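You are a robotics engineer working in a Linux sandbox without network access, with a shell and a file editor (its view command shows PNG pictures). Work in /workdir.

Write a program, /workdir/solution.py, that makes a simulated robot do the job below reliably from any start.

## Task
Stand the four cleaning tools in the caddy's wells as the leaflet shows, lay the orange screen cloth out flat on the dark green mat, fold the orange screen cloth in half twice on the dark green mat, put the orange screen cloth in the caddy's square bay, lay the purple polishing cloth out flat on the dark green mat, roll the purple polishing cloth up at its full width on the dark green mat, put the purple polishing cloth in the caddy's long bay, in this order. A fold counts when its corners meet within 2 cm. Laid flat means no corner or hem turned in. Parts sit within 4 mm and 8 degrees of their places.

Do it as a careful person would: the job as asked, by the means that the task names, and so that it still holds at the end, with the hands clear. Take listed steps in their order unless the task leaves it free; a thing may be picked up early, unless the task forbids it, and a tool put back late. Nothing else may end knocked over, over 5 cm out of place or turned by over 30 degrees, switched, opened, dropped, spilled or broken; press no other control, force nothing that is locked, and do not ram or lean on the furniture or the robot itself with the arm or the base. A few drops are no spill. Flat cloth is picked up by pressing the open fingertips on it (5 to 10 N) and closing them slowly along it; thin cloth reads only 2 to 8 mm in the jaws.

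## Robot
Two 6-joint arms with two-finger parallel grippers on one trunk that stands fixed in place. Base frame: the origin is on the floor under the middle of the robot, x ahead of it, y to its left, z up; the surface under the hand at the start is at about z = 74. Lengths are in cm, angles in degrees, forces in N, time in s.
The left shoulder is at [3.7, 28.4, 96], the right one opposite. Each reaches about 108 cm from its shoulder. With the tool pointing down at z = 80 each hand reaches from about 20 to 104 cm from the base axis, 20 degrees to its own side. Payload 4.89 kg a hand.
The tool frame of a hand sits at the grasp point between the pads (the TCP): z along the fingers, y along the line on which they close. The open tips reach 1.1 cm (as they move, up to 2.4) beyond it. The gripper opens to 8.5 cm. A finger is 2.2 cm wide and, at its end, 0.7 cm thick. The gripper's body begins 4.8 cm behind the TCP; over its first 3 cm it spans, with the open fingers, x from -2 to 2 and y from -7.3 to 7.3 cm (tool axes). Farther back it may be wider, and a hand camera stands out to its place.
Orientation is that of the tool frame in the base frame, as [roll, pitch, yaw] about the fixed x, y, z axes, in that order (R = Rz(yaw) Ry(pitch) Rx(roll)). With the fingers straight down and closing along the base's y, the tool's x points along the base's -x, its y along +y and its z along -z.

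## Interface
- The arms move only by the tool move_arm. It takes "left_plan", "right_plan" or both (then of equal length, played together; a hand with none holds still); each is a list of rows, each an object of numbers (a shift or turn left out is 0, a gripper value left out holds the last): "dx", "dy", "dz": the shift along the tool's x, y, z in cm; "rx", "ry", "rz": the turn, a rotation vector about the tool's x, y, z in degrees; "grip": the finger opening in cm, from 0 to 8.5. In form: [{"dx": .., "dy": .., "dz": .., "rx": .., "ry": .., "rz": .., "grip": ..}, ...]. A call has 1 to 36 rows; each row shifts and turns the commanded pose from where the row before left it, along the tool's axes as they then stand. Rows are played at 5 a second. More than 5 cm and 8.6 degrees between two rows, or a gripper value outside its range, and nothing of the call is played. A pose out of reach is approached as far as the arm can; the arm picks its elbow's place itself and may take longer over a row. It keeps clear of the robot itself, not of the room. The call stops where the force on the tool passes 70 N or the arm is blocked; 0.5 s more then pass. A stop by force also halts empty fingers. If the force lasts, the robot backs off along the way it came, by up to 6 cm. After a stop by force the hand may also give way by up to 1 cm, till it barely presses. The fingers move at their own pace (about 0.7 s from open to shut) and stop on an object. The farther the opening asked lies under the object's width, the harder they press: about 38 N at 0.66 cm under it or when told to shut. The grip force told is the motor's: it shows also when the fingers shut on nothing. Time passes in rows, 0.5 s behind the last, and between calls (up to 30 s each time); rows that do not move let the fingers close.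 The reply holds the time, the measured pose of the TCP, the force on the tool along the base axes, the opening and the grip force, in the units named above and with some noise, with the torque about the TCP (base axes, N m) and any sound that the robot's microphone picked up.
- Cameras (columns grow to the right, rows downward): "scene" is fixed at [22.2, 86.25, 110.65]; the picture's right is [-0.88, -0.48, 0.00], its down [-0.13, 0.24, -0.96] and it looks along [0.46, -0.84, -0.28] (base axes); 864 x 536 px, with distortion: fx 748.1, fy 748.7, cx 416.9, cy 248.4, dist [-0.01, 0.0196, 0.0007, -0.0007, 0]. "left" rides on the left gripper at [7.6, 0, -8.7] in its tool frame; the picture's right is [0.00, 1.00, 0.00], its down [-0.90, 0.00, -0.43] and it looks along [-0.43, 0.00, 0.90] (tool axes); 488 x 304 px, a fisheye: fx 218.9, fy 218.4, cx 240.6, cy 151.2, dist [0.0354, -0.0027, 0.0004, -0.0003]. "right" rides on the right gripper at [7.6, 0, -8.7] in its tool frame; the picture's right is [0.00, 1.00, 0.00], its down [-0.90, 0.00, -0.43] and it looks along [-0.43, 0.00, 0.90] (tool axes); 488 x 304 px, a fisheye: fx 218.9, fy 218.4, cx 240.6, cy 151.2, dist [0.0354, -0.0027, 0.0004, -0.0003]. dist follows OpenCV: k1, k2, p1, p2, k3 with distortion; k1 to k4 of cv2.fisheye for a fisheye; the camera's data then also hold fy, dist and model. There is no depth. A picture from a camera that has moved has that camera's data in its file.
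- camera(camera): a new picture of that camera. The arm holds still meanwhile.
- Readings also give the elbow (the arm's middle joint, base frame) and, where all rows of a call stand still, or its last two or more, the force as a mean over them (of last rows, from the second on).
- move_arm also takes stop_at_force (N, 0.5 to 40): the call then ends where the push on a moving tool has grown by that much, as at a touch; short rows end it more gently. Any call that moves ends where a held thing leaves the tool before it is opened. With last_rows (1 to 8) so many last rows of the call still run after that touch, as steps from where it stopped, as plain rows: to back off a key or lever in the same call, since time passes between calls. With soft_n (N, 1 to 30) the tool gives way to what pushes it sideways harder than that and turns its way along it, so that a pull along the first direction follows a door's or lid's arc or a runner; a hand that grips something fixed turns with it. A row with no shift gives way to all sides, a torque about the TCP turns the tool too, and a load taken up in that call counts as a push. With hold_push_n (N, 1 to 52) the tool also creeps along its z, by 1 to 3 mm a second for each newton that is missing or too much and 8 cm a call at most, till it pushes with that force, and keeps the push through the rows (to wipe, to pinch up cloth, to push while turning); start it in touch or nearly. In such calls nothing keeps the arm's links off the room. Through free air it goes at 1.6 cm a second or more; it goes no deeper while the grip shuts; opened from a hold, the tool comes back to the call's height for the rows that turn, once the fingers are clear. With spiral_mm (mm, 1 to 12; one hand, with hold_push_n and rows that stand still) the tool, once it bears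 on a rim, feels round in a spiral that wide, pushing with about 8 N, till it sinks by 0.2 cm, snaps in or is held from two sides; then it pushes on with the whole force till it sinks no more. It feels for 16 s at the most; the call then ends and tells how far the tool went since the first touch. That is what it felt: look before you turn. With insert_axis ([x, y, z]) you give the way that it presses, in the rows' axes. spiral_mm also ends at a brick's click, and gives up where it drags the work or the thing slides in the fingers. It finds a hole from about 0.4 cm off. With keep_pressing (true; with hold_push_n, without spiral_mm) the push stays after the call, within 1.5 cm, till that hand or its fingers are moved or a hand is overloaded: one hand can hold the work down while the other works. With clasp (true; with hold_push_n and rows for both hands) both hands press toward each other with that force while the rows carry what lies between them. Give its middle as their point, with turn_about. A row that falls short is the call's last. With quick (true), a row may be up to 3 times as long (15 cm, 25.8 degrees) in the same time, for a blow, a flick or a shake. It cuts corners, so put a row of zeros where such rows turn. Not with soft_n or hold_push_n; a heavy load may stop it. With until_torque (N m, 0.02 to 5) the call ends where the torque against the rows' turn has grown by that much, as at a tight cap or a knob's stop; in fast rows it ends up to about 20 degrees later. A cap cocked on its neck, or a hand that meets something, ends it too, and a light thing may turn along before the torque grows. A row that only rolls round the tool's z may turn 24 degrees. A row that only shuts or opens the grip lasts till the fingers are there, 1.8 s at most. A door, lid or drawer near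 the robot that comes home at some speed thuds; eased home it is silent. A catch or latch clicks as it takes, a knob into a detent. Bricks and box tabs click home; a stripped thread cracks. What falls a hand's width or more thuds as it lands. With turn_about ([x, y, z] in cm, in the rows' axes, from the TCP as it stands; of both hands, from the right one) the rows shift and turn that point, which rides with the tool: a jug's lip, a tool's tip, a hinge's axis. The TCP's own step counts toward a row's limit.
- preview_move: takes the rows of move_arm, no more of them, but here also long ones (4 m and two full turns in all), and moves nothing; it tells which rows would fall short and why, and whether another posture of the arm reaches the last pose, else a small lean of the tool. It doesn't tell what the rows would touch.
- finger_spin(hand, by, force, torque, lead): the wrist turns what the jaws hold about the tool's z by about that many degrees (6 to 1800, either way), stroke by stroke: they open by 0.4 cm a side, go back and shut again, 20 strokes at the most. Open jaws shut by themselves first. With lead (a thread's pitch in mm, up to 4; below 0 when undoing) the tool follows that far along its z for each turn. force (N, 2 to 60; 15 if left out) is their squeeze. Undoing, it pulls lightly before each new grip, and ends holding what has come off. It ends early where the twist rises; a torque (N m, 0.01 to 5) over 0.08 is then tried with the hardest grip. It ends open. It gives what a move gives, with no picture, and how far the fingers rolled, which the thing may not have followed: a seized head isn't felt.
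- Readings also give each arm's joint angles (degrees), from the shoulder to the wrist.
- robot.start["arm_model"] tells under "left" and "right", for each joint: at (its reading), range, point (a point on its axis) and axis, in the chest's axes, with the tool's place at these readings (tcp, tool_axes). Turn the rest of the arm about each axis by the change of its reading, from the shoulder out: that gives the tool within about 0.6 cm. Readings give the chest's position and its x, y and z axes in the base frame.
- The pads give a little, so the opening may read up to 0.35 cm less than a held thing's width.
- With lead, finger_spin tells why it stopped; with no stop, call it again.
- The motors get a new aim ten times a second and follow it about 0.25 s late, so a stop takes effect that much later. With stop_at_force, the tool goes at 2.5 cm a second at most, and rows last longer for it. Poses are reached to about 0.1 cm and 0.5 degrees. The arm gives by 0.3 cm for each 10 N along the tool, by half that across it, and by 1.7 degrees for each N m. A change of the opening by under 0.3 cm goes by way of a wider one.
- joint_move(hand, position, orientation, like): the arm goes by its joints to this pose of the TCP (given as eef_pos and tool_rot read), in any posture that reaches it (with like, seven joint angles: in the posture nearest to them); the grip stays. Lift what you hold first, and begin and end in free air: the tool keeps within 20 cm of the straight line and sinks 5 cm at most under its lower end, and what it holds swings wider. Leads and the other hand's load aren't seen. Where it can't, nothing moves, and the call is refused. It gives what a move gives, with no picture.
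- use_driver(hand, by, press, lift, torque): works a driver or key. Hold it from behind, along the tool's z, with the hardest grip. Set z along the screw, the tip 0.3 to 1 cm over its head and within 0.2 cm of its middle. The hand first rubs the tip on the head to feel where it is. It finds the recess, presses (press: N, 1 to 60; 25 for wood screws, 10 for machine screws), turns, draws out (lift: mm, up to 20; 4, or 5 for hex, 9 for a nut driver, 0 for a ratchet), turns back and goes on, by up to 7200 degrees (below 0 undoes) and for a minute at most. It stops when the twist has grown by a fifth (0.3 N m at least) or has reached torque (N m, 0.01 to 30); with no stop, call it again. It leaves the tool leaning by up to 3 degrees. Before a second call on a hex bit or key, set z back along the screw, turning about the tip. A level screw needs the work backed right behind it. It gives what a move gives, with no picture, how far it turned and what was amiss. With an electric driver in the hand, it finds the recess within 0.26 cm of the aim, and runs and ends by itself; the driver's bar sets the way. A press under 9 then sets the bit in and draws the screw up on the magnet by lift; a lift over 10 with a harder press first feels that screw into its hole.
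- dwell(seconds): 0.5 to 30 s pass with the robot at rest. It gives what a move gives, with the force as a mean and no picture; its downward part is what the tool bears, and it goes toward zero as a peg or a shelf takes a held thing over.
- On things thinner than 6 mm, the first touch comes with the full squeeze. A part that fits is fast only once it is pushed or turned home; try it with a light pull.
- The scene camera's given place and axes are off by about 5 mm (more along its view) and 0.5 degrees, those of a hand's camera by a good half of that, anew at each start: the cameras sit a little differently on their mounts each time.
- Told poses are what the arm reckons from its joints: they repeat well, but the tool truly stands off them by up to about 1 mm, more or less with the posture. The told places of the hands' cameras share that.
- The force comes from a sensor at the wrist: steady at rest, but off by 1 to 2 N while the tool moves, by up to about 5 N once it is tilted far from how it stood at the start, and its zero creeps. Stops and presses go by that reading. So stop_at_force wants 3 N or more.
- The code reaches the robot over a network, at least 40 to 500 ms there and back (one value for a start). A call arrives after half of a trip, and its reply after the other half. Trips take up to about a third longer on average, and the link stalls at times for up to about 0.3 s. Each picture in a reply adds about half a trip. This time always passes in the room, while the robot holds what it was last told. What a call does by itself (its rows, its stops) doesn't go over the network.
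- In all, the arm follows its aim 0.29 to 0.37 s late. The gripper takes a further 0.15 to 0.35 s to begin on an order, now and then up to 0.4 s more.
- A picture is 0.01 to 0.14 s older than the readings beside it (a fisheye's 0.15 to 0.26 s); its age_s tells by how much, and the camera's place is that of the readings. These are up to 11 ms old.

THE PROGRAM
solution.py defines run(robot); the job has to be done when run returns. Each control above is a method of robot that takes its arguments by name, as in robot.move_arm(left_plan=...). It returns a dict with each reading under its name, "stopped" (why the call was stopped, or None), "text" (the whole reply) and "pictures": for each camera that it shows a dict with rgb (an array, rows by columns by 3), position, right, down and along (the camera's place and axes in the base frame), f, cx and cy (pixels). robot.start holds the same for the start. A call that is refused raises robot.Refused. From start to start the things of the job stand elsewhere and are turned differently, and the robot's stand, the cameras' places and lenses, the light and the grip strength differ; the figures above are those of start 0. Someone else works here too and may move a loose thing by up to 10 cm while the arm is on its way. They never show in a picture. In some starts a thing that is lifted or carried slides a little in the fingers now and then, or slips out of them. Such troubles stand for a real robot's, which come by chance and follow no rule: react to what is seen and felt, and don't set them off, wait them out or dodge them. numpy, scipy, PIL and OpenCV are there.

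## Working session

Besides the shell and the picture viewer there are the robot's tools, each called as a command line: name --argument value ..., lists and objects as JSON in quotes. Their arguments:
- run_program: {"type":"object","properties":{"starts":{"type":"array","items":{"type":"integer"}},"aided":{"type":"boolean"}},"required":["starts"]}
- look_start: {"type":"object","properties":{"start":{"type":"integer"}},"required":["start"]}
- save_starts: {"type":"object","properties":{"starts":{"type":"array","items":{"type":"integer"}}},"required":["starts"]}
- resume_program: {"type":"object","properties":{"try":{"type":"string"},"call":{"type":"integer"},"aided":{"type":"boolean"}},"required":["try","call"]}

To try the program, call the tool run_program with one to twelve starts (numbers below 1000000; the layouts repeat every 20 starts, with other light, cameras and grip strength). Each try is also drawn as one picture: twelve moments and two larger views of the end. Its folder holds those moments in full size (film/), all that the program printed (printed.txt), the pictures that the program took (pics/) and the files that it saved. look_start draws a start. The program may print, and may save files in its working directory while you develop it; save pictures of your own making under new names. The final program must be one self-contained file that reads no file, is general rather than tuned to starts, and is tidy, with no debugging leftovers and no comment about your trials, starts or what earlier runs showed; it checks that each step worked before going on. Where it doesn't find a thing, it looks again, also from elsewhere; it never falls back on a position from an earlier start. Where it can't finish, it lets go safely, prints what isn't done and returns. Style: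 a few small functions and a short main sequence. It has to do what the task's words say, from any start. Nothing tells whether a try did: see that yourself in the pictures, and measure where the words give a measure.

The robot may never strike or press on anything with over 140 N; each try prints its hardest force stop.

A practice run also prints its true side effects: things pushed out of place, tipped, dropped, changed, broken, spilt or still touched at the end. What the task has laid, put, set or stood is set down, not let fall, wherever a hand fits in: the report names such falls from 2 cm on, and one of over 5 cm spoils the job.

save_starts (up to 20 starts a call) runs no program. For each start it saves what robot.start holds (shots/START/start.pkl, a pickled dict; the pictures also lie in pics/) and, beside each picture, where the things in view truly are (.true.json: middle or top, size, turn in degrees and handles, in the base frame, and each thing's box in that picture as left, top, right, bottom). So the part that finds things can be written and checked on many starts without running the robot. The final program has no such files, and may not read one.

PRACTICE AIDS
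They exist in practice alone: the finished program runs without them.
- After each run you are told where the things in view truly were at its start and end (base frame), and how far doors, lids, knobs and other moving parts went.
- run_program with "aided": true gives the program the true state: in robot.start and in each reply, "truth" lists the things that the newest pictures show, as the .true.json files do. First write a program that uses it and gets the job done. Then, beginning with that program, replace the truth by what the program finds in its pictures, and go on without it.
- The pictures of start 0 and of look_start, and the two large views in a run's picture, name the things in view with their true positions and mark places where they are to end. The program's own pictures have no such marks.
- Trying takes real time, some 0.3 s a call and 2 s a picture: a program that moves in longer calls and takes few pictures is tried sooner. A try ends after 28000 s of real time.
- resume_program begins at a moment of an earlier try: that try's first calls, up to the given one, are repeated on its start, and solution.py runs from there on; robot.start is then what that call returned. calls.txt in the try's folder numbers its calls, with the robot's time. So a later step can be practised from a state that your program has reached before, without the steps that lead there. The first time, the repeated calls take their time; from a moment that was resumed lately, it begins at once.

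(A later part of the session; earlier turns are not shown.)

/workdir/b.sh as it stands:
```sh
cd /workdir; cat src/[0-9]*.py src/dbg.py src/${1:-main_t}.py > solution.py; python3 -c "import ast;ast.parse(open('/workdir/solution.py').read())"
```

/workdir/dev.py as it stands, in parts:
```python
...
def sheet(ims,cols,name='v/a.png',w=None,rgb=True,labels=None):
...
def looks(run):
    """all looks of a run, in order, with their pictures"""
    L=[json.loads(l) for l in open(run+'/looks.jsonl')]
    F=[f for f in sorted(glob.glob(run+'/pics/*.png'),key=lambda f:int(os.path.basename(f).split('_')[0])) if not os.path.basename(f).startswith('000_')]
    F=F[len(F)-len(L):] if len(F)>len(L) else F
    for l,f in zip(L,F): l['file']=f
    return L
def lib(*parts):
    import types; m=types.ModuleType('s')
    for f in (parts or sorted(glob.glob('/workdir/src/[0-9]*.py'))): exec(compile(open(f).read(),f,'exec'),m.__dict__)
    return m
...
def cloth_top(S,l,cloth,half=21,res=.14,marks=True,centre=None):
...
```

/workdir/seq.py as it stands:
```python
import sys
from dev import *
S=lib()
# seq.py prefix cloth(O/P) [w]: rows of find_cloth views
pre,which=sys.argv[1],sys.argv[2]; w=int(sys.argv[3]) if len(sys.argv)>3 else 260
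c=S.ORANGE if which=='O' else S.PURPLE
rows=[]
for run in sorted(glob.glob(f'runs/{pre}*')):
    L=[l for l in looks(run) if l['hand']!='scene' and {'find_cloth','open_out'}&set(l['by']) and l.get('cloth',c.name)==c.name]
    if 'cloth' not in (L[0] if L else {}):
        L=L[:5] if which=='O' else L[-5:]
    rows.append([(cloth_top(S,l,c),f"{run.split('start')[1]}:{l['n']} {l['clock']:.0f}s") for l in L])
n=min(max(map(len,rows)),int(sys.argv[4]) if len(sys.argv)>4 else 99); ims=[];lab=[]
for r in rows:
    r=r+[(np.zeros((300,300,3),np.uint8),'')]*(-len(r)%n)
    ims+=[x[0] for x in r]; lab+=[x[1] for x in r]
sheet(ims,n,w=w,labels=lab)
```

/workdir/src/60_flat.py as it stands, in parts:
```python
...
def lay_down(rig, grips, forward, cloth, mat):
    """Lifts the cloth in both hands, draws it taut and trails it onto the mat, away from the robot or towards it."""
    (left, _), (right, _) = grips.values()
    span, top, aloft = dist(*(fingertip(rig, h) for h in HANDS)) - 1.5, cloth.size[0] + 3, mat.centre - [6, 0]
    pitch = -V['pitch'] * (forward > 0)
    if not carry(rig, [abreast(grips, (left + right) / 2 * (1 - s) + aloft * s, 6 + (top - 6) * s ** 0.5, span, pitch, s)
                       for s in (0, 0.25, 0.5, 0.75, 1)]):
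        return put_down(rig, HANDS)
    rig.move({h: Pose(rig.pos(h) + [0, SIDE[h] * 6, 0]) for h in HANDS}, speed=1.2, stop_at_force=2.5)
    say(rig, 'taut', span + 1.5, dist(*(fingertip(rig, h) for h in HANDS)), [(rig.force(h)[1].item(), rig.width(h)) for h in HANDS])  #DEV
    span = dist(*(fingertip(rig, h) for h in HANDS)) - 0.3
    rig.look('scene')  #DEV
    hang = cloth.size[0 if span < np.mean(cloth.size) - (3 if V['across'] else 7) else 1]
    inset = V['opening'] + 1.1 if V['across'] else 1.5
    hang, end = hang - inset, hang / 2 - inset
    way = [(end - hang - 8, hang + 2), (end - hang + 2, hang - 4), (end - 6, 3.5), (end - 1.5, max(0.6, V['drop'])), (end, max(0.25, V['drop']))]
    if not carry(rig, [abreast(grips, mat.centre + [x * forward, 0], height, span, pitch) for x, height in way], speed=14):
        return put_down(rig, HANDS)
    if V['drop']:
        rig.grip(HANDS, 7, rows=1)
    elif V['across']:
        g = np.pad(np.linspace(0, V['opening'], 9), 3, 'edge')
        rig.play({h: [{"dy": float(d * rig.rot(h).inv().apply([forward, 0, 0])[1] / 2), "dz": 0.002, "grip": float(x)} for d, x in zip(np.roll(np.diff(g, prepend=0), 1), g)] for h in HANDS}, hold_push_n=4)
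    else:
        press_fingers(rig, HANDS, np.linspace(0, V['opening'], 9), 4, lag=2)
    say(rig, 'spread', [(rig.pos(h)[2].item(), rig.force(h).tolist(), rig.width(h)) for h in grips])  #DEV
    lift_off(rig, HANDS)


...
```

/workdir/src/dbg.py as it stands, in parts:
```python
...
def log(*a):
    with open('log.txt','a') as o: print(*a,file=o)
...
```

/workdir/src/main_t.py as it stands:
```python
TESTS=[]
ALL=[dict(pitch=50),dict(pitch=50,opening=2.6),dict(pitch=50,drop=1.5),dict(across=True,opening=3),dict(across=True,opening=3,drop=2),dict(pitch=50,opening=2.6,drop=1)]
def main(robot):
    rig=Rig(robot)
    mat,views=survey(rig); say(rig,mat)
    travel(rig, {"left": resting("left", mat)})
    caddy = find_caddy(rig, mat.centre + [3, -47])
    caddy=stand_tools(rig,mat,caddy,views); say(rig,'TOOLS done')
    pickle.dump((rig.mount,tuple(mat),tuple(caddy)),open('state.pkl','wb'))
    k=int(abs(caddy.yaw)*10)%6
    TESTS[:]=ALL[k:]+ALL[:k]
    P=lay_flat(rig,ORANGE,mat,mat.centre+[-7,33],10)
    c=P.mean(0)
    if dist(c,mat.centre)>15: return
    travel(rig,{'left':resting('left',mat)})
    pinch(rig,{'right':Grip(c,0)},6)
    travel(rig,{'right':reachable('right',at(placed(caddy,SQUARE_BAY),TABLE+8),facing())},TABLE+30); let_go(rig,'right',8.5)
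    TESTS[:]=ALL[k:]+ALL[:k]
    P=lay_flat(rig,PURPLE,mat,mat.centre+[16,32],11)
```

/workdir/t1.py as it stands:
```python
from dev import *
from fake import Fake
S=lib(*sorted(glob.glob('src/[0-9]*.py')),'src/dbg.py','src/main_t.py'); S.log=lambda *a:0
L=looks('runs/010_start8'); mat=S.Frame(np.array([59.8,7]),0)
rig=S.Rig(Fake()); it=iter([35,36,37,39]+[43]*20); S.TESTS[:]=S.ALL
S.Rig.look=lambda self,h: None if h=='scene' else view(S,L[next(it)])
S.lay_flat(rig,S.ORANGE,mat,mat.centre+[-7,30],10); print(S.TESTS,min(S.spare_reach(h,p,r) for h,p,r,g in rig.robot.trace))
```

run_program --starts '[0,4,8,10,15]' --aided true

```text
start 0: the program ran to its end; ended at 281 s after 146 calls; force stops 0; side effects: screen cloth is still touched; picture: runs/011_start0/film.png
truly, at the start (base frame, cm): cleaning caddy middle [68.2, -45.0, 75.7], turned 48.0 degrees; swab tube middle [59.6, -15.4, 78.2], turned -163.0 degrees; screen cleaner bottle middle [75.0, 1.6, 80.2], turned -169.0 degrees; keyboard brush middle [66.7, -21.4, 80.0], turned -119.0 degrees; air blower middle [75.6, -7.4, 80.3], turned 142.0 degrees; orange screen cloth middle [55.5, 38.3, 75.9], its own corners [[58.2, 39.1, 74.1], [61.3, 30.7, 74.1], [55.3, 28.0, 77.8], [46.9, 48.0, 74.2]], 31% lying open; dark green mat top [64.8, 2.0, 74.0], turned -90.0 degrees; caddy's square bay top [70.1, -52.5, 74.4], turned 48.0 degrees; purple polishing cloth middle [86.5, 33.8, 75.8], its own corners [[82.1, 31.4, 74.1], [86.7, 22.9, 74.1], [93.9, 29.3, 74.3], [84.5, 34.3, 78.7]], 28% lying open
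truly, at the end (base frame, cm): cleaning caddy middle [68.1, -45.1, 75.7], turned 48.0 degrees; swab tube middle [60.0, -46.1, 78.6], turned -162.0 degrees; screen cleaner bottle middle [52.2, -44.2, 80.6], turned -170.0 degrees; keyboard brush middle [65.4, -39.9, 80.4], turned -118.0 degrees; air blower middle [58.0, -38.7, 80.7], turned 131.0 degrees; orange screen cloth middle [61.8, 9.5, 75.0], its own corners [[65.1, 4.8, 74.1], [57.9, -6.2, 74.4], [61.1, 11.1, 74.1], [61.3, 26.4, 74.4]], 44% lying open; dark green mat top [64.8, 2.0, 74.0], turned -90.0 degrees; caddy's square bay top [70.0, -52.5, 74.4], turned 48.0 degrees; purple polishing cloth middle [86.5, 33.8, 75.8], its own corners [[82.1, 31.4, 74.1], [86.7, 22.9, 74.1], [93.9, 29.3, 74.3], [84.5, 34.3, 78.7]], 28% lying open; caddy's long bay top [74.0, -38.6, 74.4], turned 48.0 degrees; leaflet middle [100.1, -10.9, 87.3], turned -90.0 degrees

start 4: the program ran to its end; ended at 278 s after 142 calls; force stops 0; side effects: screen cloth is still touched; picture: runs/011_start4/film.png
truly, at the start (base frame, cm): cleaning caddy middle [78.3, -47.0, 75.7], turned 3.0 degrees; swab tube middle [59.9, -19.0, 78.2], turned -124.0 degrees; screen cleaner bottle middle [65.7, -10.1, 80.2], turned -139.0 degrees; keyboard brush middle [60.9, -28.4, 80.0], turned -51.0 degrees; air blower middle [78.0, -5.3, 80.3], turned -49.0 degrees; orange screen cloth middle [64.0, 30.2, 76.1], its own corners [[66.3, 29.8, 74.1], [65.4, 21.4, 74.1], [64.4, 19.7, 74.1], [57.3, 38.8, 74.1]], 26% lying open; dark green mat top [69.8, -3.0, 74.0], turned -90.0 degrees; caddy's square bay top [74.5, -53.6, 74.4], turned 3.0 degrees; purple polishing cloth middle [85.0, 31.0, 75.8], its own corners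 [[81.0, 29.3, 74.1], [84.3, 19.6, 74.1], [89.9, 25.6, 76.0], [88.1, 40.0, 74.1]], 29% lying open; caddy's long bay top [87.1, -46.5, 74.4], turned 3.0 degrees
truly, at the end (base frame, cm): cleaning caddy middle [78.3, -47.0, 75.7], turned 3.0 degrees; swab tube middle [71.9, -42.0, 78.6], turned -124.0 degrees; screen cleaner bottle middle [67.6, -35.2, 80.6], turned -138.0 degrees; keyboard brush middle [79.9, -41.5, 80.4], turned -52.0 degrees; air blower middle [75.6, -35.3, 80.7], turned -49.0 degrees; orange screen cloth middle [66.5, 3.4, 74.8], its own corners [[68.6, 0.6, 74.1], [67.9, 21.0, 76.4], [66.8, -0.6, 74.2], [64.8, -13.7, 74.1]], 56% lying open; dark green mat top [69.8, -3.0, 74.0], turned -90.0 degrees; purple polishing cloth middle [85.0, 31.0, 75.8], its own corners [[81.0, 29.3, 74.1], [84.3, 19.6, 74.1], [89.9, 25.6, 76.0], [88.1, 40.0, 74.1]], 29% lying open; caddy's long bay top [87.1, -46.5, 74.4], turned 3.0 degrees; leaflet middle [104.6, -20.3, 87.3], turned -87.0 degrees

start 8: the program ran to its end; ended at 289 s after 142 calls; force stops 0; side effects: screen cloth is still touched; picture: runs/011_start8/film.png
truly, at the start (base frame, cm): cleaning caddy middle [62.7, -36.7, 75.7], turned -172.0 degrees; swab tube middle [76.2, -16.3, 78.2], turned -56.0 degrees; screen cleaner bottle middle [64.4, 6.5, 80.2], turned 0.0 degrees; keyboard brush middle [62.3, -14.1, 80.0], turned -79.0 degrees; air blower middle [47.6, -10.6, 80.3], turned -88.0 degrees; orange screen cloth middle [55.4, 34.0, 76.3], its own corners [[57.3, 34.7, 74.1], [61.0, 27.7, 74.1], [52.3, 24.3, 74.1], [53.4, 41.4, 74.1]], 22% lying open; dark green mat top [59.8, 7.0, 74.0], turned -90.0 degrees; caddy's square bay top [66.0, -29.8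, 74.4], turned -172.0 degrees; purple polishing cloth middle [78.5, 41.3, 75.8], its own corners [[74.4, 37.8, 74.1], [80.7, 29.9, 74.3], [85.7, 36.6, 74.3], [78.2, 52.3, 74.1]], 31% lying open; caddy's long bay top [54.0, -37.9, 74.4], turned -172.0 degrees; leaflet middle [93.1, -23.1, 87.3], turned -81.0 degrees
truly, at the end (base frame, cm): cleaning caddy middle [62.7, -36.7, 75.7], turned -172.0 degrees; swab tube middle [69.6, -41.1, 78.6], turned -56.0 degrees; screen cleaner bottle middle [74.3, -47.6, 80.6], turned 0.0 degrees; keyboard brush middle [61.4, -42.2, 80.4], turned -79.0 degrees; air blower middle [66.3, -48.1, 80.7], turned -88.0 degrees; orange screen cloth middle [57.9, 14.2, 75.0], its own corners [[57.9, 17.6, 74.4], [57.8, 31.2, 76.7], [56.9, 13.5, 74.1], [56.8, -2.2, 74.1]], 45% lying open; dark green mat top [59.8, 7.0, 74.0], turned -90.0 degrees; caddy's square bay top [66.0, -29.8, 74.4], turned -172.0 degrees; purple polishing cloth middle [78.5, 41.3, 75.8], its own corners [[74.4, 37.8, 74.1], [80.7, 29.9, 74.3], [85.7, 36.6, 74.3], [78.2, 52.3, 74.1]], 31% lying open; caddy's long bay top [54.0, -37.9, 74.4], turned -172.0 degrees; leaflet middle [93.1, -23.1, 87.3], turned -81.0 degrees

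start 10: the program ran to its end; ended at 265 s after 142 calls; force stops 0; side effects: screen cloth is still touched; picture: runs/011_start10/film.png
truly, at the start (base frame, cm): cleaning caddy middle [77.5, -52.0, 75.7], turned 75.0 degrees; swab tube middle [74.0, -17.6, 78.2], turned 89.0 degrees; screen cleaner bottle middle [67.9, -13.0, 80.2], turned -8.0 degrees; keyboard brush middle [74.0, -29.0, 80.0], turned -90.0 degrees; air blower middle [83.9, -13.8, 80.3], turned 35.0 degrees; orange screen cloth middle [63.6, 32.0, 76.2], its own corners [[64.7, 33.2, 74.1], [67.5, 25.5, 74.1], [67.2, 22.1, 77.2], [54.8, 38.3, 74.1]], 24% lying open; dark green mat top [69.8, -3.0, 74.0], turned -90.0 degrees; caddy's square bay top [82.6, -57.7, 74.4], turned 75.0 degrees; purple polishing cloth middle [84.3, 31.5, 75.6], its own corners [[77.8, 29.9, 74.1], [80.9, 20.4, 76.2], [88.5, 22.2, 74.3], [94.4, 39.7, 74.1]], 36% lying open; caddy's long bay top [79.8, -43.6, 74.4], turned 75.0 degrees
truly, at the end (base frame, cm): cleaning caddy middle [77.7, -52.1, 75.7], turned 75.0 degrees; swab tube middle [70.9, -56.7, 78.6], turned 89.0 degrees; screen cleaner bottle middle [63.1, -58.5, 80.6], turned -6.0 degrees; keyboard brush middle [73.0, -48.8, 80.4], turned -90.0 degrees; air blower middle [65.8, -51.0, 80.7], turned 45.0 degrees; orange screen cloth middle [66.8, 2.4, 74.8], its own corners [[67.9, 19.2, 77.0], [66.7, 2.0, 74.1], [73.4, -7.5, 74.2], [61.2, 1.1, 74.1]], 36% lying open; dark green mat top [69.8, -3.0, 74.0], turned -90.0 degrees; caddy's square bay top [82.8, -57.8, 74.4], turned 75.0 degrees; purple polishing cloth middle [84.3, 31.5, 75.6], its own corners [[77.8, 29.9, 74.1], [80.9, 20.4, 76.2], [88.5, 22.2, 74.3],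 [94.4, 39.7, 74.1]], 36% lying open; caddy's long bay top [80.1, -43.6, 74.4], turned 75.0 degrees

start 15: the program ran to its end; ended at 273 s after 141 calls; force stops 0; side effects: screen cloth is still touched; picture: runs/011_start15/film.png
truly, at the start (base frame, cm): cleaning caddy middle [67.0, -50.6, 75.7], turned -172.0 degrees; swab tube middle [62.5, -15.5, 78.2], turned -136.0 degrees; screen cleaner bottle middle [84.8, -18.5, 80.2], turned -155.0 degrees; keyboard brush middle [68.2, -24.7, 80.0], turned -87.0 degrees; air blower middle [60.3, -8.5, 80.3], turned -67.0 degrees; orange screen cloth middle [57.6, 31.8, 76.0], its own corners [[59.6, 32.2, 74.3], [59.6, 24.3, 74.1], [61.9, 22.5, 77.4], [49.8, 39.8, 74.1]], 24% lying open; dark green mat top [64.8, -3.0, 74.0], turned -90.0 degrees; caddy's square bay top [70.4, -43.7, 74.4], turned -172.0 degrees; purple polishing cloth middle [78.8, 24.2, 76.0], its own corners [[74.2, 22.5, 74.1], [79.5, 13.8, 74.1], [85.6, 19.6, 76.0], [76.3, 22.6, 77.8]], 24% lying open; caddy's long bay top [58.4, -51.8, 74.4], turned -172.0 degrees
truly, at the end (base frame, cm): cleaning caddy middle [67.0, -50.6, 75.7], turned -172.0 degrees; swab tube middle [73.9, -55.1, 78.6], turned -116.0 degrees; screen cleaner bottle middle [78.6, -61.5, 80.6], turned -155.0 degrees; keyboard brush middle [65.7, -56.3, 80.4], turned -87.0 degrees; air blower middle [70.7, -62.1, 80.7], turned -66.0 degrees; orange screen cloth middle [62.5, 5.0, 75.0], its own corners [[62.8, 18.9, 76.5], [60.6, 1.8, 74.1], [64.2, -11.5, 75.6], [60.7, 4.1, 74.1]], 39% lying open; dark green mat top [64.8, -3.0, 74.0], turned -90.0 degrees; caddy's square bay top [70.4, -43.7, 74.4], turned -172.0 degrees; purple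 polishing cloth middle [78.8, 24.2, 76.0], its own corners [[74.2, 22.5, 74.1], [79.5, 13.8, 74.1], [85.6, 19.6, 76.0], [76.3, 22.6, 77.8]], 24% lying open; caddy's long bay top [58.4, -51.8, 74.4], turned -172.0 degrees
```

```bash
cd /workdir; grep -E "STOP|TXT|CRASH" runs/011*/log.txt | cut -c1-150 | head -12; cat > var.py <<'E'
import re,glob,sys,collections
R=collections.defaultdict(list)
for f in sorted(glob.glob(f'runs/{sys.argv[1]}*/log.txt')):
    v=None
    for l in open(f):
        if ' VAR ' in l: v=str(list(eval(l[l.index('{'):]).values())); fw=''
        if ' edge ' in l: fw='-' if l.strip().endswith('-1.0') else ''
        if 'put_down' in l: fw='X'
        m=re.search(r'p(\d+)\] (orange|purple) (\[.*?\]).*top (\S+) open (\S+)',l)
        if m and v: R[m[2],v].append(f"{f.split('start')[1][:-8]}:{int(m[1])-1}{fw} g{max(eval(m[3])):.1f} t{m[4]} o{m[5]}"); v=None
for k in sorted(R): print(*k,' | '.join(R[k]))
E
python3 var.py 011
```

```text
runs/011_start0/log.txt:   STOP 70.3 stopped in row 3 (right hand): it sank and bears again, or is held from two sides; the commanded pose is now the 
runs/011_start0/log.txt:   TXT 70.3 the right tool went since the first touch: [0.08, 0.18, -2.99]
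runs/011_start0/log.txt:   TXT 129.0 the right tool went since the first touch: [0.05, 0.08, 0.02]
runs/011_start0/log.txt:CRASH Traceback (most recent call last):
runs/011_start10/log.txt:   TXT 119.6 the right tool went since the first touch: [0.0, 0.05, -0.04]
runs/011_start10/log.txt:CRASH Traceback (most recent call last):
runs/011_start15/log.txt:CRASH Traceback (most recent call last):
runs/011_start4/log.txt:CRASH Traceback (most recent call last):
runs/011_start8/log.txt:CRASH Traceback (most recent call last):
```

```bash
cd /workdir && sed -i 's/    (left, _), (right, _) = grips.values()/    left, right = (grip.place for grip in grips.values())/' src/60_flat.py && sh b.sh && python3 t1.py; sed -n '/swab tube/,+9p' runs/011_start0/log.txt | head -10 | cut -c1-160
```

```text
[] 1.5987281961020017
[43s/51 p13] swab tube 0.84 true-est [-0.05  0.16] z [74.0, 82.5] tilt 0
[50s/56 p13] width 2.62
[58s/64 p15] slide 0.6 0.71
[61s/67 p16] over well [0.05, -0.04] 0.72 true-est [-0.05  0.11] z [80.3, 88.9] tilt 0
[64s/69 p16] down [0.04, -0.09, 3.52]
   STOP 70.3 stopped in row 3 (right hand): it sank and bears again, or is held from two sides; the commanded pose is now the measured one
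   TXT 70.3 the right tool went since the first touch: [0.08, 0.18, -2.99]
[70s/75 p16] spiral [0.11, 0.1, 0.52]
[77s/81 p17] seated 0.76 0 true-est [0.08 0.19] z [74.4, 82.9] tilt 0
[86s/88 p19] screen cleaner bottle 0.75 true-est [-0.12  0.15] z [74.0, 86.4] tilt 0
```

run_program --starts '[0,4,8,10,15]' --aided true

```text
start 0: the program ran to its end; ended at 1034 s after 398 calls; force stops 0; side effects: none; picture: runs/012_start0/film.png
truly, at the start (base frame, cm): cleaning caddy middle [68.2, -45.0, 75.7], turned 48.0 degrees; swab tube middle [59.6, -15.4, 78.2], turned -163.0 degrees; screen cleaner bottle middle [75.0, 1.6, 80.2], turned -169.0 degrees; keyboard brush middle [66.7, -21.4, 80.0], turned -119.0 degrees; air blower middle [75.6, -7.4, 80.3], turned 142.0 degrees; orange screen cloth middle [55.5, 38.3, 75.9], its own corners [[58.2, 39.1, 74.1], [61.3, 30.7, 74.1], [55.3, 28.0, 77.8], [46.9, 48.0, 74.2]], 31% lying open; dark green mat top [64.8, 2.0, 74.0], turned -90.0 degrees; caddy's square bay top [70.1, -52.5, 74.4], turned 48.0 degrees; purple polishing cloth middle [86.5, 33.8, 75.8], its own corners [[82.1, 31.4, 74.1], [86.7, 22.9, 74.1], [93.9, 29.3, 74.3], [84.5, 34.3, 78.7]], 28% lying open
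truly, at the end (base frame, cm): cleaning caddy middle [67.9, -45.0, 75.7], turned 48.0 degrees; swab tube middle [59.8, -46.0, 78.6], turned -162.0 degrees; screen cleaner bottle middle [52.0, -44.1, 80.6], turned -169.0 degrees; keyboard brush middle [65.2, -39.9, 80.4], turned -119.0 degrees; air blower middle [57.9, -38.5, 80.7], turned 135.0 degrees; orange screen cloth middle [70.2, -51.8, 76.8], its own corners [[78.1, -51.5, 75.1], [71.1, -47.3, 74.5], [66.1, -51.1, 74.5], [62.3, -50.1, 74.5]], 25% lying open; dark green mat top [64.8, 2.0, 74.0], turned -90.0 degrees; caddy's square bay top [69.8, -52.4, 74.4], turned 48.0 degrees; purple polishing cloth middle [66.2, 0.6, 74.2], its own corners [[78.5, 17.7, 74.1], [54.5, 18.2, 74.1], [53.9, -16.5, 74.1], [77.4, -15.6, 74.1]], 97% lying open; caddy's long bay top [73.8, -38.5, 74.4], turned 48.0 degrees; leaflet middle [100.1, -10.9, 87.3], turned -90.0 degrees

start 4: the program ran to its end; ended at 1056 s after 395 calls; force stops 0; side effects: none; picture: runs/012_start4/film.png
truly, at the start (base frame, cm): cleaning caddy middle [78.3, -47.0, 75.7], turned 3.0 degrees; swab tube middle [59.9, -19.0, 78.2], turned -124.0 degrees; screen cleaner bottle middle [65.7, -10.1, 80.2], turned -139.0 degrees; keyboard brush middle [60.9, -28.4, 80.0], turned -51.0 degrees; air blower middle [78.0, -5.3, 80.3], turned -49.0 degrees; orange screen cloth middle [64.0, 30.2, 76.1], its own corners [[66.3, 29.8, 74.1], [65.4, 21.4, 74.1], [64.4, 19.7, 74.1], [57.3, 38.8, 74.1]], 26% lying open; dark green mat top [69.8, -3.0, 74.0], turned -90.0 degrees; caddy's square bay top [74.5, -53.6, 74.4], turned 3.0 degrees; purple polishing cloth middle [85.0, 31.0, 75.8], its own corners [[81.0, 29.3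, 74.1], [84.3, 19.6, 74.1], [89.9, 25.6, 76.0], [88.1, 40.0, 74.1]], 29% lying open; caddy's long bay top [87.1, -46.5, 74.4], turned 3.0 degrees
truly, at the end (base frame, cm): cleaning caddy middle [78.3, -47.0, 75.7], turned 3.0 degrees; swab tube middle [71.9, -41.9, 78.6], turned -124.0 degrees; screen cleaner bottle middle [67.7, -35.2, 80.6], turned -139.0 degrees; keyboard brush middle [80.0, -41.4, 80.4], turned -51.0 degrees; air blower middle [75.7, -35.4, 80.7], turned -50.0 degrees; orange screen cloth middle [73.6, -55.1, 77.1], its own corners [[75.5, -55.1, 74.5], [82.5, -55.3, 75.7], [72.8, -45.0, 75.1], [67.9, -55.2, 74.5]], 24% lying open; dark green mat top [69.8, -3.0, 74.0], turned -90.0 degrees; purple polishing cloth middle [74.6, -4.6, 74.2], its own corners [[54.7, 2.4, 74.1], [65.5, -15.5, 74.1], [93.7, -9.5, 74.1], [85.1, 10.5, 75.9]], 92% lying open; caddy's long bay top [87.1, -46.5, 74.4], turned 3.0 degrees; leaflet middle [104.6, -20.3, 87.3], turned -87.0 degrees

start 8: the program ran to its end; ended at 1067 s after 391 calls; force stops 0; side effects: none; picture: runs/012_start8/film.png
truly, at the start (base frame, cm): cleaning caddy middle [62.7, -36.7, 75.7], turned -172.0 degrees; swab tube middle [76.2, -16.3, 78.2], turned -56.0 degrees; screen cleaner bottle middle [64.4, 6.5, 80.2], turned 0.0 degrees; keyboard brush middle [62.3, -14.1, 80.0], turned -79.0 degrees; air blower middle [47.6, -10.6, 80.3], turned -88.0 degrees; orange screen cloth middle [55.4, 34.0, 76.3], its own corners [[57.3, 34.7, 74.1], [61.0, 27.7, 74.1], [52.3, 24.3, 74.1], [53.4, 41.4, 74.1]], 22% lying open; dark green mat top [59.8, 7.0, 74.0], turned -90.0 degrees; caddy's square bay top [66.0, -29.8, 74.4], turned -172.0 degrees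; purple polishing cloth middle [78.5, 41.3, 75.8], its own corners [[74.4, 37.8, 74.1], [80.7, 29.9, 74.3], [85.7, 36.6, 74.3], [78.2, 52.3, 74.1]], 31% lying open; caddy's long bay top [54.0, -37.9, 74.4], turned -172.0 degrees; leaflet middle [93.1, -23.1, 87.3], turned -81.0 degrees
truly, at the end (base frame, cm): cleaning caddy middle [62.7, -36.7, 75.7], turned -172.0 degrees; swab tube middle [69.6, -41.2, 78.6], turned -57.0 degrees; screen cleaner bottle middle [74.4, -47.7, 80.6], turned 0.0 degrees; keyboard brush middle [61.4, -42.4, 80.4], turned -79.0 degrees; air blower middle [66.2, -48.1, 80.7], turned -88.0 degrees; orange screen cloth middle [66.3, -30.7, 76.8], its own corners [[70.7, -27.8, 75.1], [63.8, -29.0, 75.4], [67.6, -24.5, 76.6], [70.8, -35.0, 74.5]], 17% lying open; dark green mat top [59.8, 7.0, 74.0], turned -90.0 degrees; caddy's square bay top [66.0, -29.8, 74.4], turned -172.0 degrees; purple polishing cloth middle [55.2, 6.2, 74.8], its own corners [[57.9, 25.6, 74.3], [55.9, 21.8, 74.1], [57.9, -7.6, 75.0], [58.7, -0.5, 74.4]], 45% lying open; caddy's long bay top [54.0, -37.9, 74.4], turned -172.0 degrees

start 10: the program ran to its end; ended at 1042 s after 410 calls; force stops 0; side effects: none; picture: runs/012_start10/film.png
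truly, at the start (base frame, cm): cleaning caddy middle [77.5, -52.0, 75.7], turned 75.0 degrees; swab tube middle [74.0, -17.6, 78.2], turned 89.0 degrees; screen cleaner bottle middle [67.9, -13.0, 80.2], turned -8.0 degrees; keyboard brush middle [74.0, -29.0, 80.0], turned -90.0 degrees; air blower middle [83.9, -13.8, 80.3], turned 35.0 degrees; orange screen cloth middle [63.6, 32.0, 76.2], its own corners [[64.7, 33.2, 74.1], [67.5, 25.5, 74.1], [67.2, 22.1, 77.2], [54.8, 38.3, 74.1]], 24% lying open; dark green mat top [69.8, -3.0, 74.0], turned -90.0 degrees; caddy's square bay top [82.6, -57.7, 74.4], turned 75.0 degrees; purple polishing cloth middle [84.3, 31.5, 75.6], its own corners [[77.8, 29.9, 74.1], [80.9, 20.4, 76.2], [88.5, 22.2, 74.3], [94.4, 39.7, 74.1]], 36% lying open; caddy's long bay top [79.8, -43.6, 74.4], turned 75.0 degrees
truly, at the end (base frame, cm): cleaning caddy middle [77.5, -52.0, 75.7], turned 75.0 degrees; swab tube middle [70.6, -56.7, 78.6], turned 89.0 degrees; screen cleaner bottle middle [63.0, -58.4, 80.6], turned -8.0 degrees; keyboard brush middle [72.8, -48.6, 80.4], turned -90.0 degrees; air blower middle [65.6, -50.9, 80.7], turned 45.0 degrees; orange screen cloth middle [82.4, -57.9, 77.1], its own corners [[85.5, -51.9, 74.5], [84.2, -64.1, 75.2], [76.8, -63.7, 74.5], [75.7, -55.8, 74.6]], 23% lying open; dark green mat top [69.8, -3.0, 74.0], turned -90.0 degrees; purple polishing cloth middle [68.6, -3.2, 74.3], its own corners [[79.9, 14.5, 74.1], [57.6, 14.1, 74.8], [58.3, -18.8, 74.1], [78.4, -19.1, 74.1]], 93% lying open; caddy's long bay top [79.8, -43.6, 74.4], turned 75.0 degrees

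start 15: the program ran to its end; ended at 1000 s after 392 calls; force stops 1, the hardest at 70 N; side effects: none; picture: runs/012_start15/film.png
truly, at the start (base frame, cm): cleaning caddy middle [67.0, -50.6, 75.7], turned -172.0 degrees; swab tube middle [62.5, -15.5, 78.2], turned -136.0 degrees; screen cleaner bottle middle [84.8, -18.5, 80.2], turned -155.0 degrees; keyboard brush middle [68.2, -24.7, 80.0], turned -87.0 degrees; air blower middle [60.3, -8.5, 80.3], turned -67.0 degrees; orange screen cloth middle [57.6, 31.8, 76.0], its own corners [[59.6, 32.2, 74.3], [59.6, 24.3, 74.1], [61.9, 22.5, 77.4], [49.8, 39.8, 74.1]], 24% lying open; dark green mat top [64.8, -3.0, 74.0], turned -90.0 degrees; caddy's square bay top [70.4, -43.7, 74.4], turned -172.0 degrees; purple polishing cloth middle [78.8, 24.2, 76.0], its own corners [[74.2, 22.5, 74.1], [79.5, 13.8, 74.1], [85.6, 19.6, 76.0], [76.3, 22.6, 77.8]], 24% lying open; caddy's long bay top [58.4, -51.8, 74.4], turned -172.0 degrees
truly, at the end (base frame, cm): cleaning caddy middle [67.0, -50.6, 75.7], turned -172.0 degrees; swab tube middle [74.0, -55.1, 78.6], turned -116.0 degrees; screen cleaner bottle middle [78.5, -61.6, 80.6], turned -155.0 degrees; keyboard brush middle [65.8, -56.3, 80.4], turned -87.0 degrees; air blower middle [70.7, -61.9, 80.7], turned -67.0 degrees; orange screen cloth middle [69.8, -43.9, 77.2], its own corners [[63.9, -40.8, 74.5], [75.6, -41.7, 74.5], [72.4, -47.3, 75.1], [65.1, -45.1, 75.3]], 23% lying open; dark green mat top [64.8, -3.0, 74.0], turned -90.0 degrees; caddy's square bay top [70.4, -43.7, 74.4], turned -172.0 degrees; purple polishing cloth middle [64.7, -3.0, 74.4], its own corners [[78.6, -15.2, 74.1], [79.7, 6.7, 74.1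], [47.4, 8.5, 74.6], [47.2, -13.8, 74.1]], 89% lying open; caddy's long bay top [58.4, -51.8, 74.4], turned -172.0 degrees
```

```bash
cd /workdir; grep -E "STOP|TXT|CRASH" runs/012*/log.txt | grep -v "first touch" | cut -c1-150 | head -12; python3 var.py 012; python3 seq.py 012 P 130 13
```

```text
runs/012_start10/log.txt:   STOP 223.8 stopped in row 12 (left hand): the held thing left the tool; the commanded pose is now the measured one
runs/012_start15/log.txt:   STOP 421.4 stopped in row 5 (left hand): the force on the tool passed its limit at 70 N (the readings are from after the s
runs/012_start4/log.txt:   STOP 501.8 stopped in row 11 (right hand): the held thing left the tool; the commanded pose is now the measured one
runs/012_start4/log.txt:   STOP 734.4 stopped in row 4 (left hand): the held thing left the tool; the commanded pose is now the measured one
runs/012_start4/log.txt:CRASH Traceback (most recent call last):
runs/012_start8/log.txt:   STOP 519.5 stopped in row 12 (left hand): the held thing left the tool; the commanded pose is now the measured one
runs/012_start8/log.txt:   STOP 594.2 stopped in row 18 (right hand): the held thing left the tool; the commanded pose is now the measured one
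runs/012_start8/log.txt:   STOP 790.7 stopped in row 13 (left hand): the held thing left the tool; the commanded pose is now the measured one
runs/012_start8/log.txt:   STOP 853.4 stopped in row 10 (left hand): the held thing left the tool; the commanded pose is now the measured one
runs/012_start8/log.txt:   TXT 1015.0 right hand out of reach, approached as far as the arm can: row 12 (row 12: the arm would meet the other arm; sho
runs/012_start8/log.txt:   TXT 1018.2 right hand out of reach, approached as far as the arm can: row 3 (row 3: the arm would meet the other arm; short
orange [False, 2.6, 50, 0] 0:52 g0.7 t1.1 o0.97 | 10:46 g0.8 t0.8 o0.97 | 15:51X g3.1 t2.6 o0.9 | 4:48 g1.8 t1.5 o0.98 | 8:46 g4.2 t3.0 o0.79
orange [False, 2.6, 50, 1] 0:48X g1.8 t2.5 o0.88 | 15:45X g3.8 t2.7 o0.9 | 8:54 g3.3 t2.6 o0.91
orange [False, 3.6, 0, 0] 0:47- g2.0 t2.6 o0.9 | 15:44 g3.8 t1.4 o0.94 | 15:48 g8.9 t2.6 o0.64 | 15:53 g2.2 t2.2 o0.9 | 4:44- g0.9 t1.3 o0.97 | 8:42- g2.2 t1.4 o0.94
orange [False, 3.6, 50, 0] 0:50 g0.8 t1.4 o0.97 | 10:44- g1.1 t1.4 o0.95 | 15:50 g3.1 t2.6 o0.92 | 4:46 g2.0 t2.8 o0.9 | 8:44 g1.9 t1.6 o0.95
orange [False, 3.6, 50, 1.5] 0:54 g3.4 t2.5 o0.92 | 10:48 g2.7 t2.3 o0.95 | 4:50X g20.6 t4.3 o0.31 | 8:48 g3.4 t2.8 o0.86
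orange [True, 3, 0, 0] 10:50 g1.9 t1.9 o0.93 | 8:50 g4.5 t2.3 o0.86
orange [True, 3, 0, 2] 10:52- g2.9 t2.7 o0.87 | 15:42- g3.9 t2.8 o0.84 | 8:52 g2.6 t2.5 o0.91
purple [False, 2.6, 50, 0] 0:69 g2.0 t1.6 o0.95
purple [False, 2.6, 50, 1] 0:64X g3.7 t2.0 o0.93 | 10:55 g19.9 t5.9 o0.36
purple [False, 3.6, 0, 0] 0:63- g2.6 t1.4 o0.96 | 0:76 g5.3 t1.8 o0.88 | 15:74- g4.2 t2.9 o0.89 | 8:56X g20.4 t5.2 o0.31 | 8:71- g6.2 t2.8 o0.84 | 8:73 g21.3 t5.9 o0.27
purple [False, 3.6, 50, 0] 0:66 g3.0 t1.6 o0.95
purple [False, 3.6, 50, 1.5] 0:71 g2.6 t1.6 o0.97 | 15:56 g24.6 t5.7 o0.24
purple [True, 3, 0, 0] 0:57 g21.0 t5.1 o0.28 | 0:72X g4.4 t2.4 o0.93
purple [True, 3, 0, 2] 0:74 g3.5 t2.9 o0.87 | 15:76 g2.5 t3.0 o0.9
```

View /workdir/v/a.png

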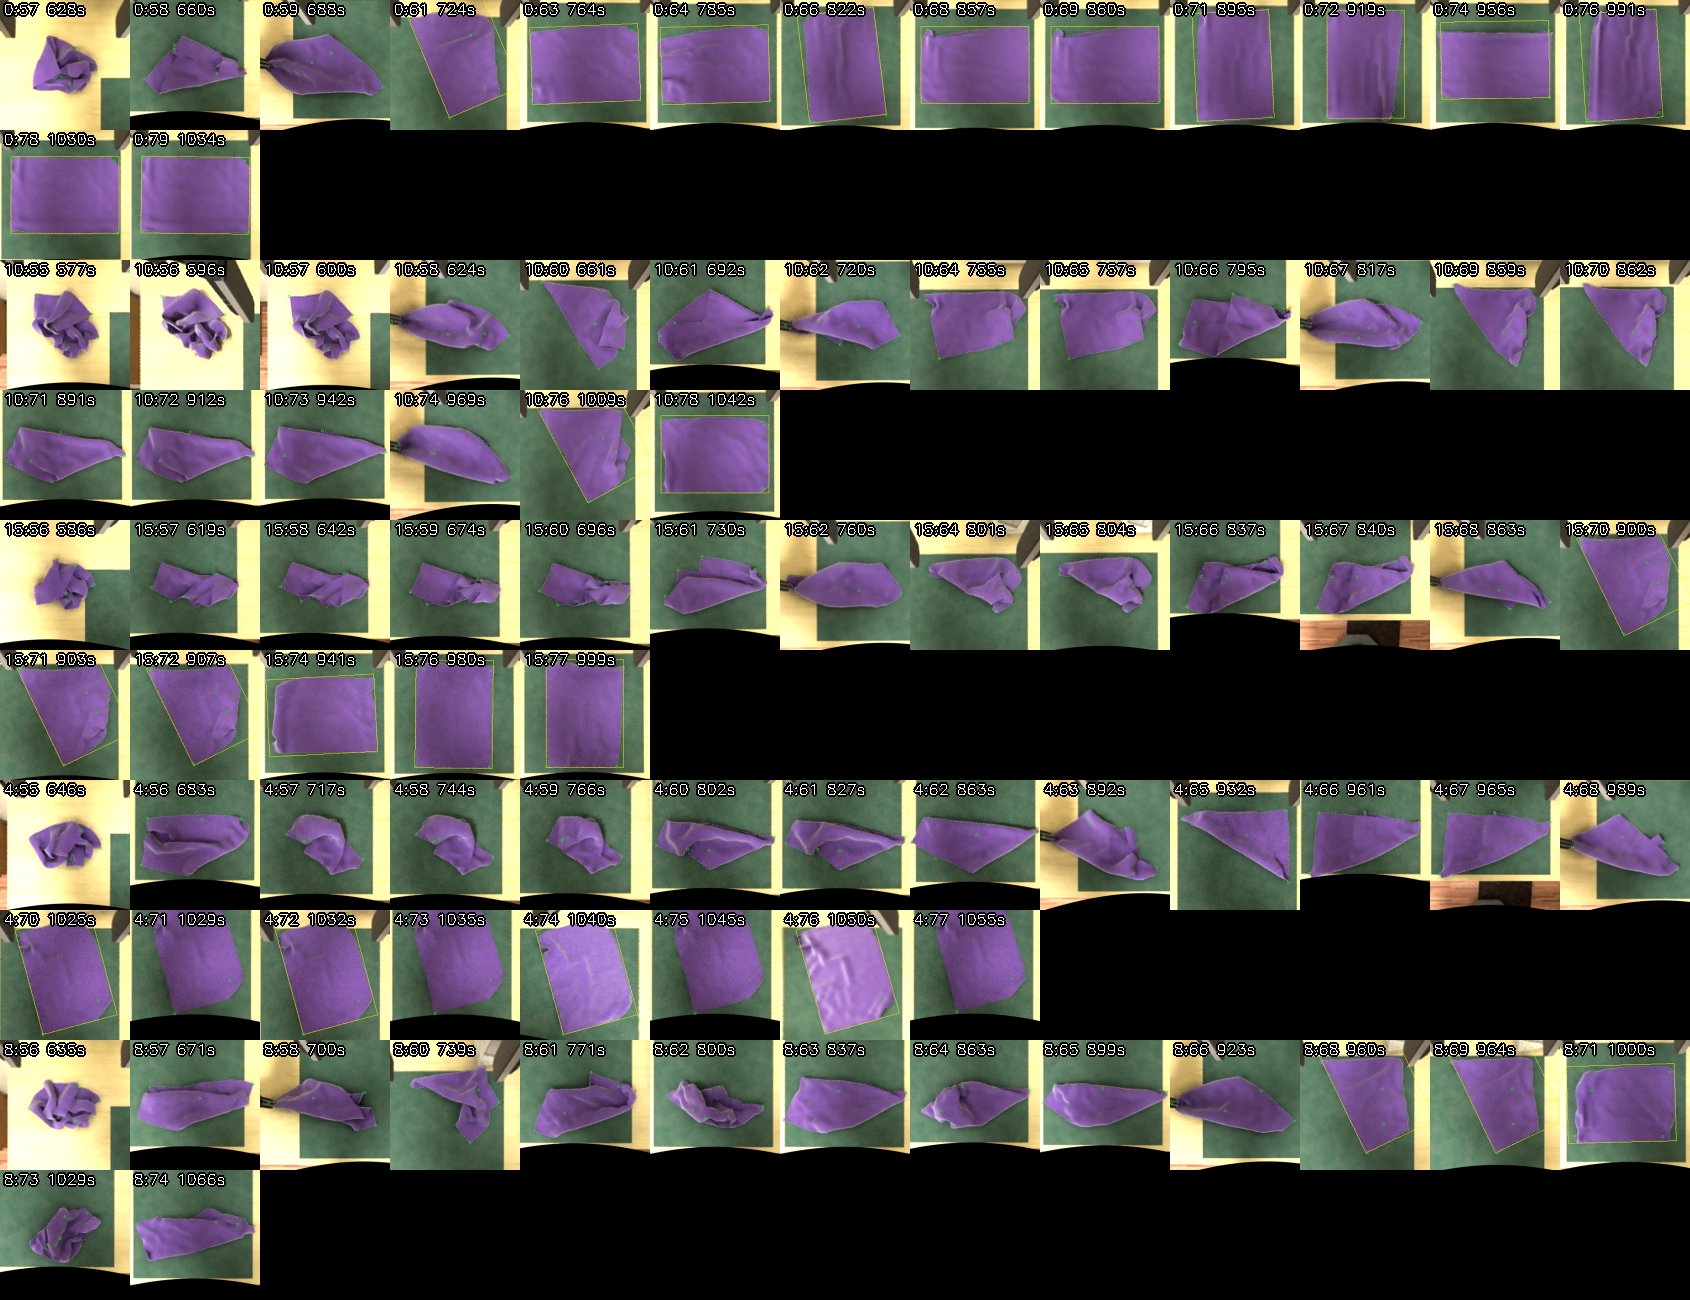

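```bash
cd /workdir && cat > pin.py <<'E'
import re,glob,sys
for f in sorted(glob.glob(f'runs/{sys.argv[1]}*/log.txt')):
    o=[]
    for l in open(f):
        if ' pinched ' in l: o.append('/'.join(f"{p[2]:.2f}"[1:] if p[2]<1 else str(p[2]) for p in eval(l[l.index('[('):])))
        if 'left the tool' in l: o.append('SLIP'+l[l.index('(')+1])
        if '] purple' in l and 'P:' not in o: o.append('P:')
    print(f[9:-8],*o)
E
python3 pin.py 012; grep -B3 -A1 "70 N" runs/012_start15/log.txt | cut -c1-170;  grep -h "] purple" runs/012_start0/log.txt | cut -c1-120 | tail -n 7; grep -A4 "8:71\|^\[1000s" runs/012_start8/log.txt | cut -c1-150 | head -8
cat > big.py <<'E'
from dev import *
import sys
S=lib()
ims=[];lab=[]
for a in sys.argv[2:]:
    s,ns=a.split(':'); run=f'runs/{sys.argv[1]}_start{s}'; L=looks(run)
    for n in ns.split(','):
        l=L[int(n)]; c=S.ORANGE if 'orange' in l['cloth'] else S.PURPLE
        h=15.5 if c is S.ORANGE else 20
        ims.append(cloth_top(S,l,c,half=h,res=h/150,marks=False)); lab.append(f"{s}:{n}")
sheet(ims,min(5,len(ims)),labels=lab)
E
python3 big.py 012 4:46,48 8:44,46 15:50 0:63,66,69,71,78
```

```text
start0 .00 .21 .32 .35 .77 .32 .28/.94 .21/.10 .24/.32 .24/.21 .24/.24 .17/.66 .21 P: .17 .24 .21 .28/.24 .00/.00 .32/.24 .24/.21 .24/.24 .28/.07 .28/.32 .32/.21 .24/.24
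start10 .36 SLIPl .39 .12 .27 .33 .33 .33/.45 .24/.24 .39/.24 .24/.24 .24/.24 .21/.24 .69 P: .00 .21 .48 .24 .27 .93 .84 .21 .36 .96 .00 .96 .27 .45 .45/.27
start15 .29 .24 .20 .29/.20 .24/.24 .20/.11 .20/.20 .20/.24 .24/.15 .33/.29 .33/.24 .44 P: .29 .11 .24 .00 .24 .29 .33 .29 .20 .35 .29/.24 .29/.24 .00/.00
start4 .97 .21 .32 .21 .61 .32/.44 .32/.68 .21/.25 .36/.32 SLIPr .32 .36 .51 .25 P: .40 .25 .40 SLIPl .00 .80 .04 .40 .51 .29 .25 .21 .21
start8 .32 .27 .48 .36/.40 .32/.23 .21/.27 .36/.40 .71/.23 SLIPl .48/.27 .27/.40 .23/.21 SLIPr 1.07 P: .36 .23 .67 .32 .17 SLIPl .71 .21 SLIPl .36 .21 .48 .36/.32 .21/.23 .67
[401s/552 p46] pinched [(76.57, [4.02, 0.67, 6.66], 0.2), (76.69, [-1.31, 0.21, 7.18], 0.2)]
[407s/567 p46] taut 11.09 9.86 [(-0.2, 0.2), (0.0, 0.2)]
[418s/596 p47] spread [(76.44, [-24.5, -12.7, 4.1], 3.56), (76.5, [26.1, 15.7, 4.7], 3.63)]
   STOP 421.4 stopped in row 5 (left hand): the force on the tool passed its limit at 70 N (the readings are from after the stop); the commanded pose is now the measured 
[428s/606 p49] orange [1.39, 8.95, 8.29, 1.68] 0.66 3.06 T [12.9 25.3 15.1 18.4] top 2.6 open 0.64
[785s/1361 p65] purple [3.66, 1.21, 0.31, 1.99] 0.93 3.33 T [33.5 19.9 35.2 23.7] top 2.0 open 0.93
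[822s/1483 p67] purple [0.77, 3.01, 0.69, 0.16] 0.95 3.38 T [33.8 24.7 34.8 21.5] top 1.6 open 0.95
[860s/1602 p70] purple [2.03, 0.82, 0.69, 0.32] 0.95 3.8 T [34.8 24.4 32.8 23.4] top 1.6 open 0.95
[895s/1715 p72] purple [0.41, 2.63, 0.49, 0.86] 0.96 3.33 T [34.7 22.2 35.3 23.9] top 1.6 open 0.97
[919s/1780 p73] purple [1.12, 0.56, 0.2, 4.37] 0.92 3.44 T [34.1 24.2 35.5 21. ] top 2.4 open 0.93
[956s/1900 p75] purple [3.11, 0.91, 0.22, 3.53] 0.87 2.92 T [34.6 21.7 35.  20.4] top 2.9 open 0.87
[991s/2011 p77] purple [0.49, 5.3, 0.93, 1.91] 0.88 2.92 T [33.5 19.3 35.1 23.6] top 1.8 open 0.88
[1000s/2058 p72] purple [6.24, 2.52, 2.16, 2.0] 0.85 2.37 T [26.  16.  28.6 21. ] top 2.8 open 0.84
[1000s/2058 p72] VAR {'across': False, 'opening': 3.6, 'pitch': 0, 'drop': 0}
[1000s/2058 p72] edge [[53.72, -8.38], [70.04, -8.03]] 1.0
[1012s/2087 p72] pinched [(76.69, [8.52, 3.93, 5.86], 0.21), (76.74, [-8.47, -4.8, 6.17], 0.23)]
   TXT 1015.0 right hand out of reach, approached as far as the arm can: row 12 (row 12: the arm would meet the other arm; short by 1.0 cm and 4.0 deg
[1016s/2108 p72] taut 7.32 5.64 [(1.4, 0.21), (-1.3, 0.21)]
   TXT 1018.2 right hand out of reach, approached as far as the arm can: row 3 (row 3: the arm would meet the other arm; short by 1.8 cm and 3.0 degre
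```

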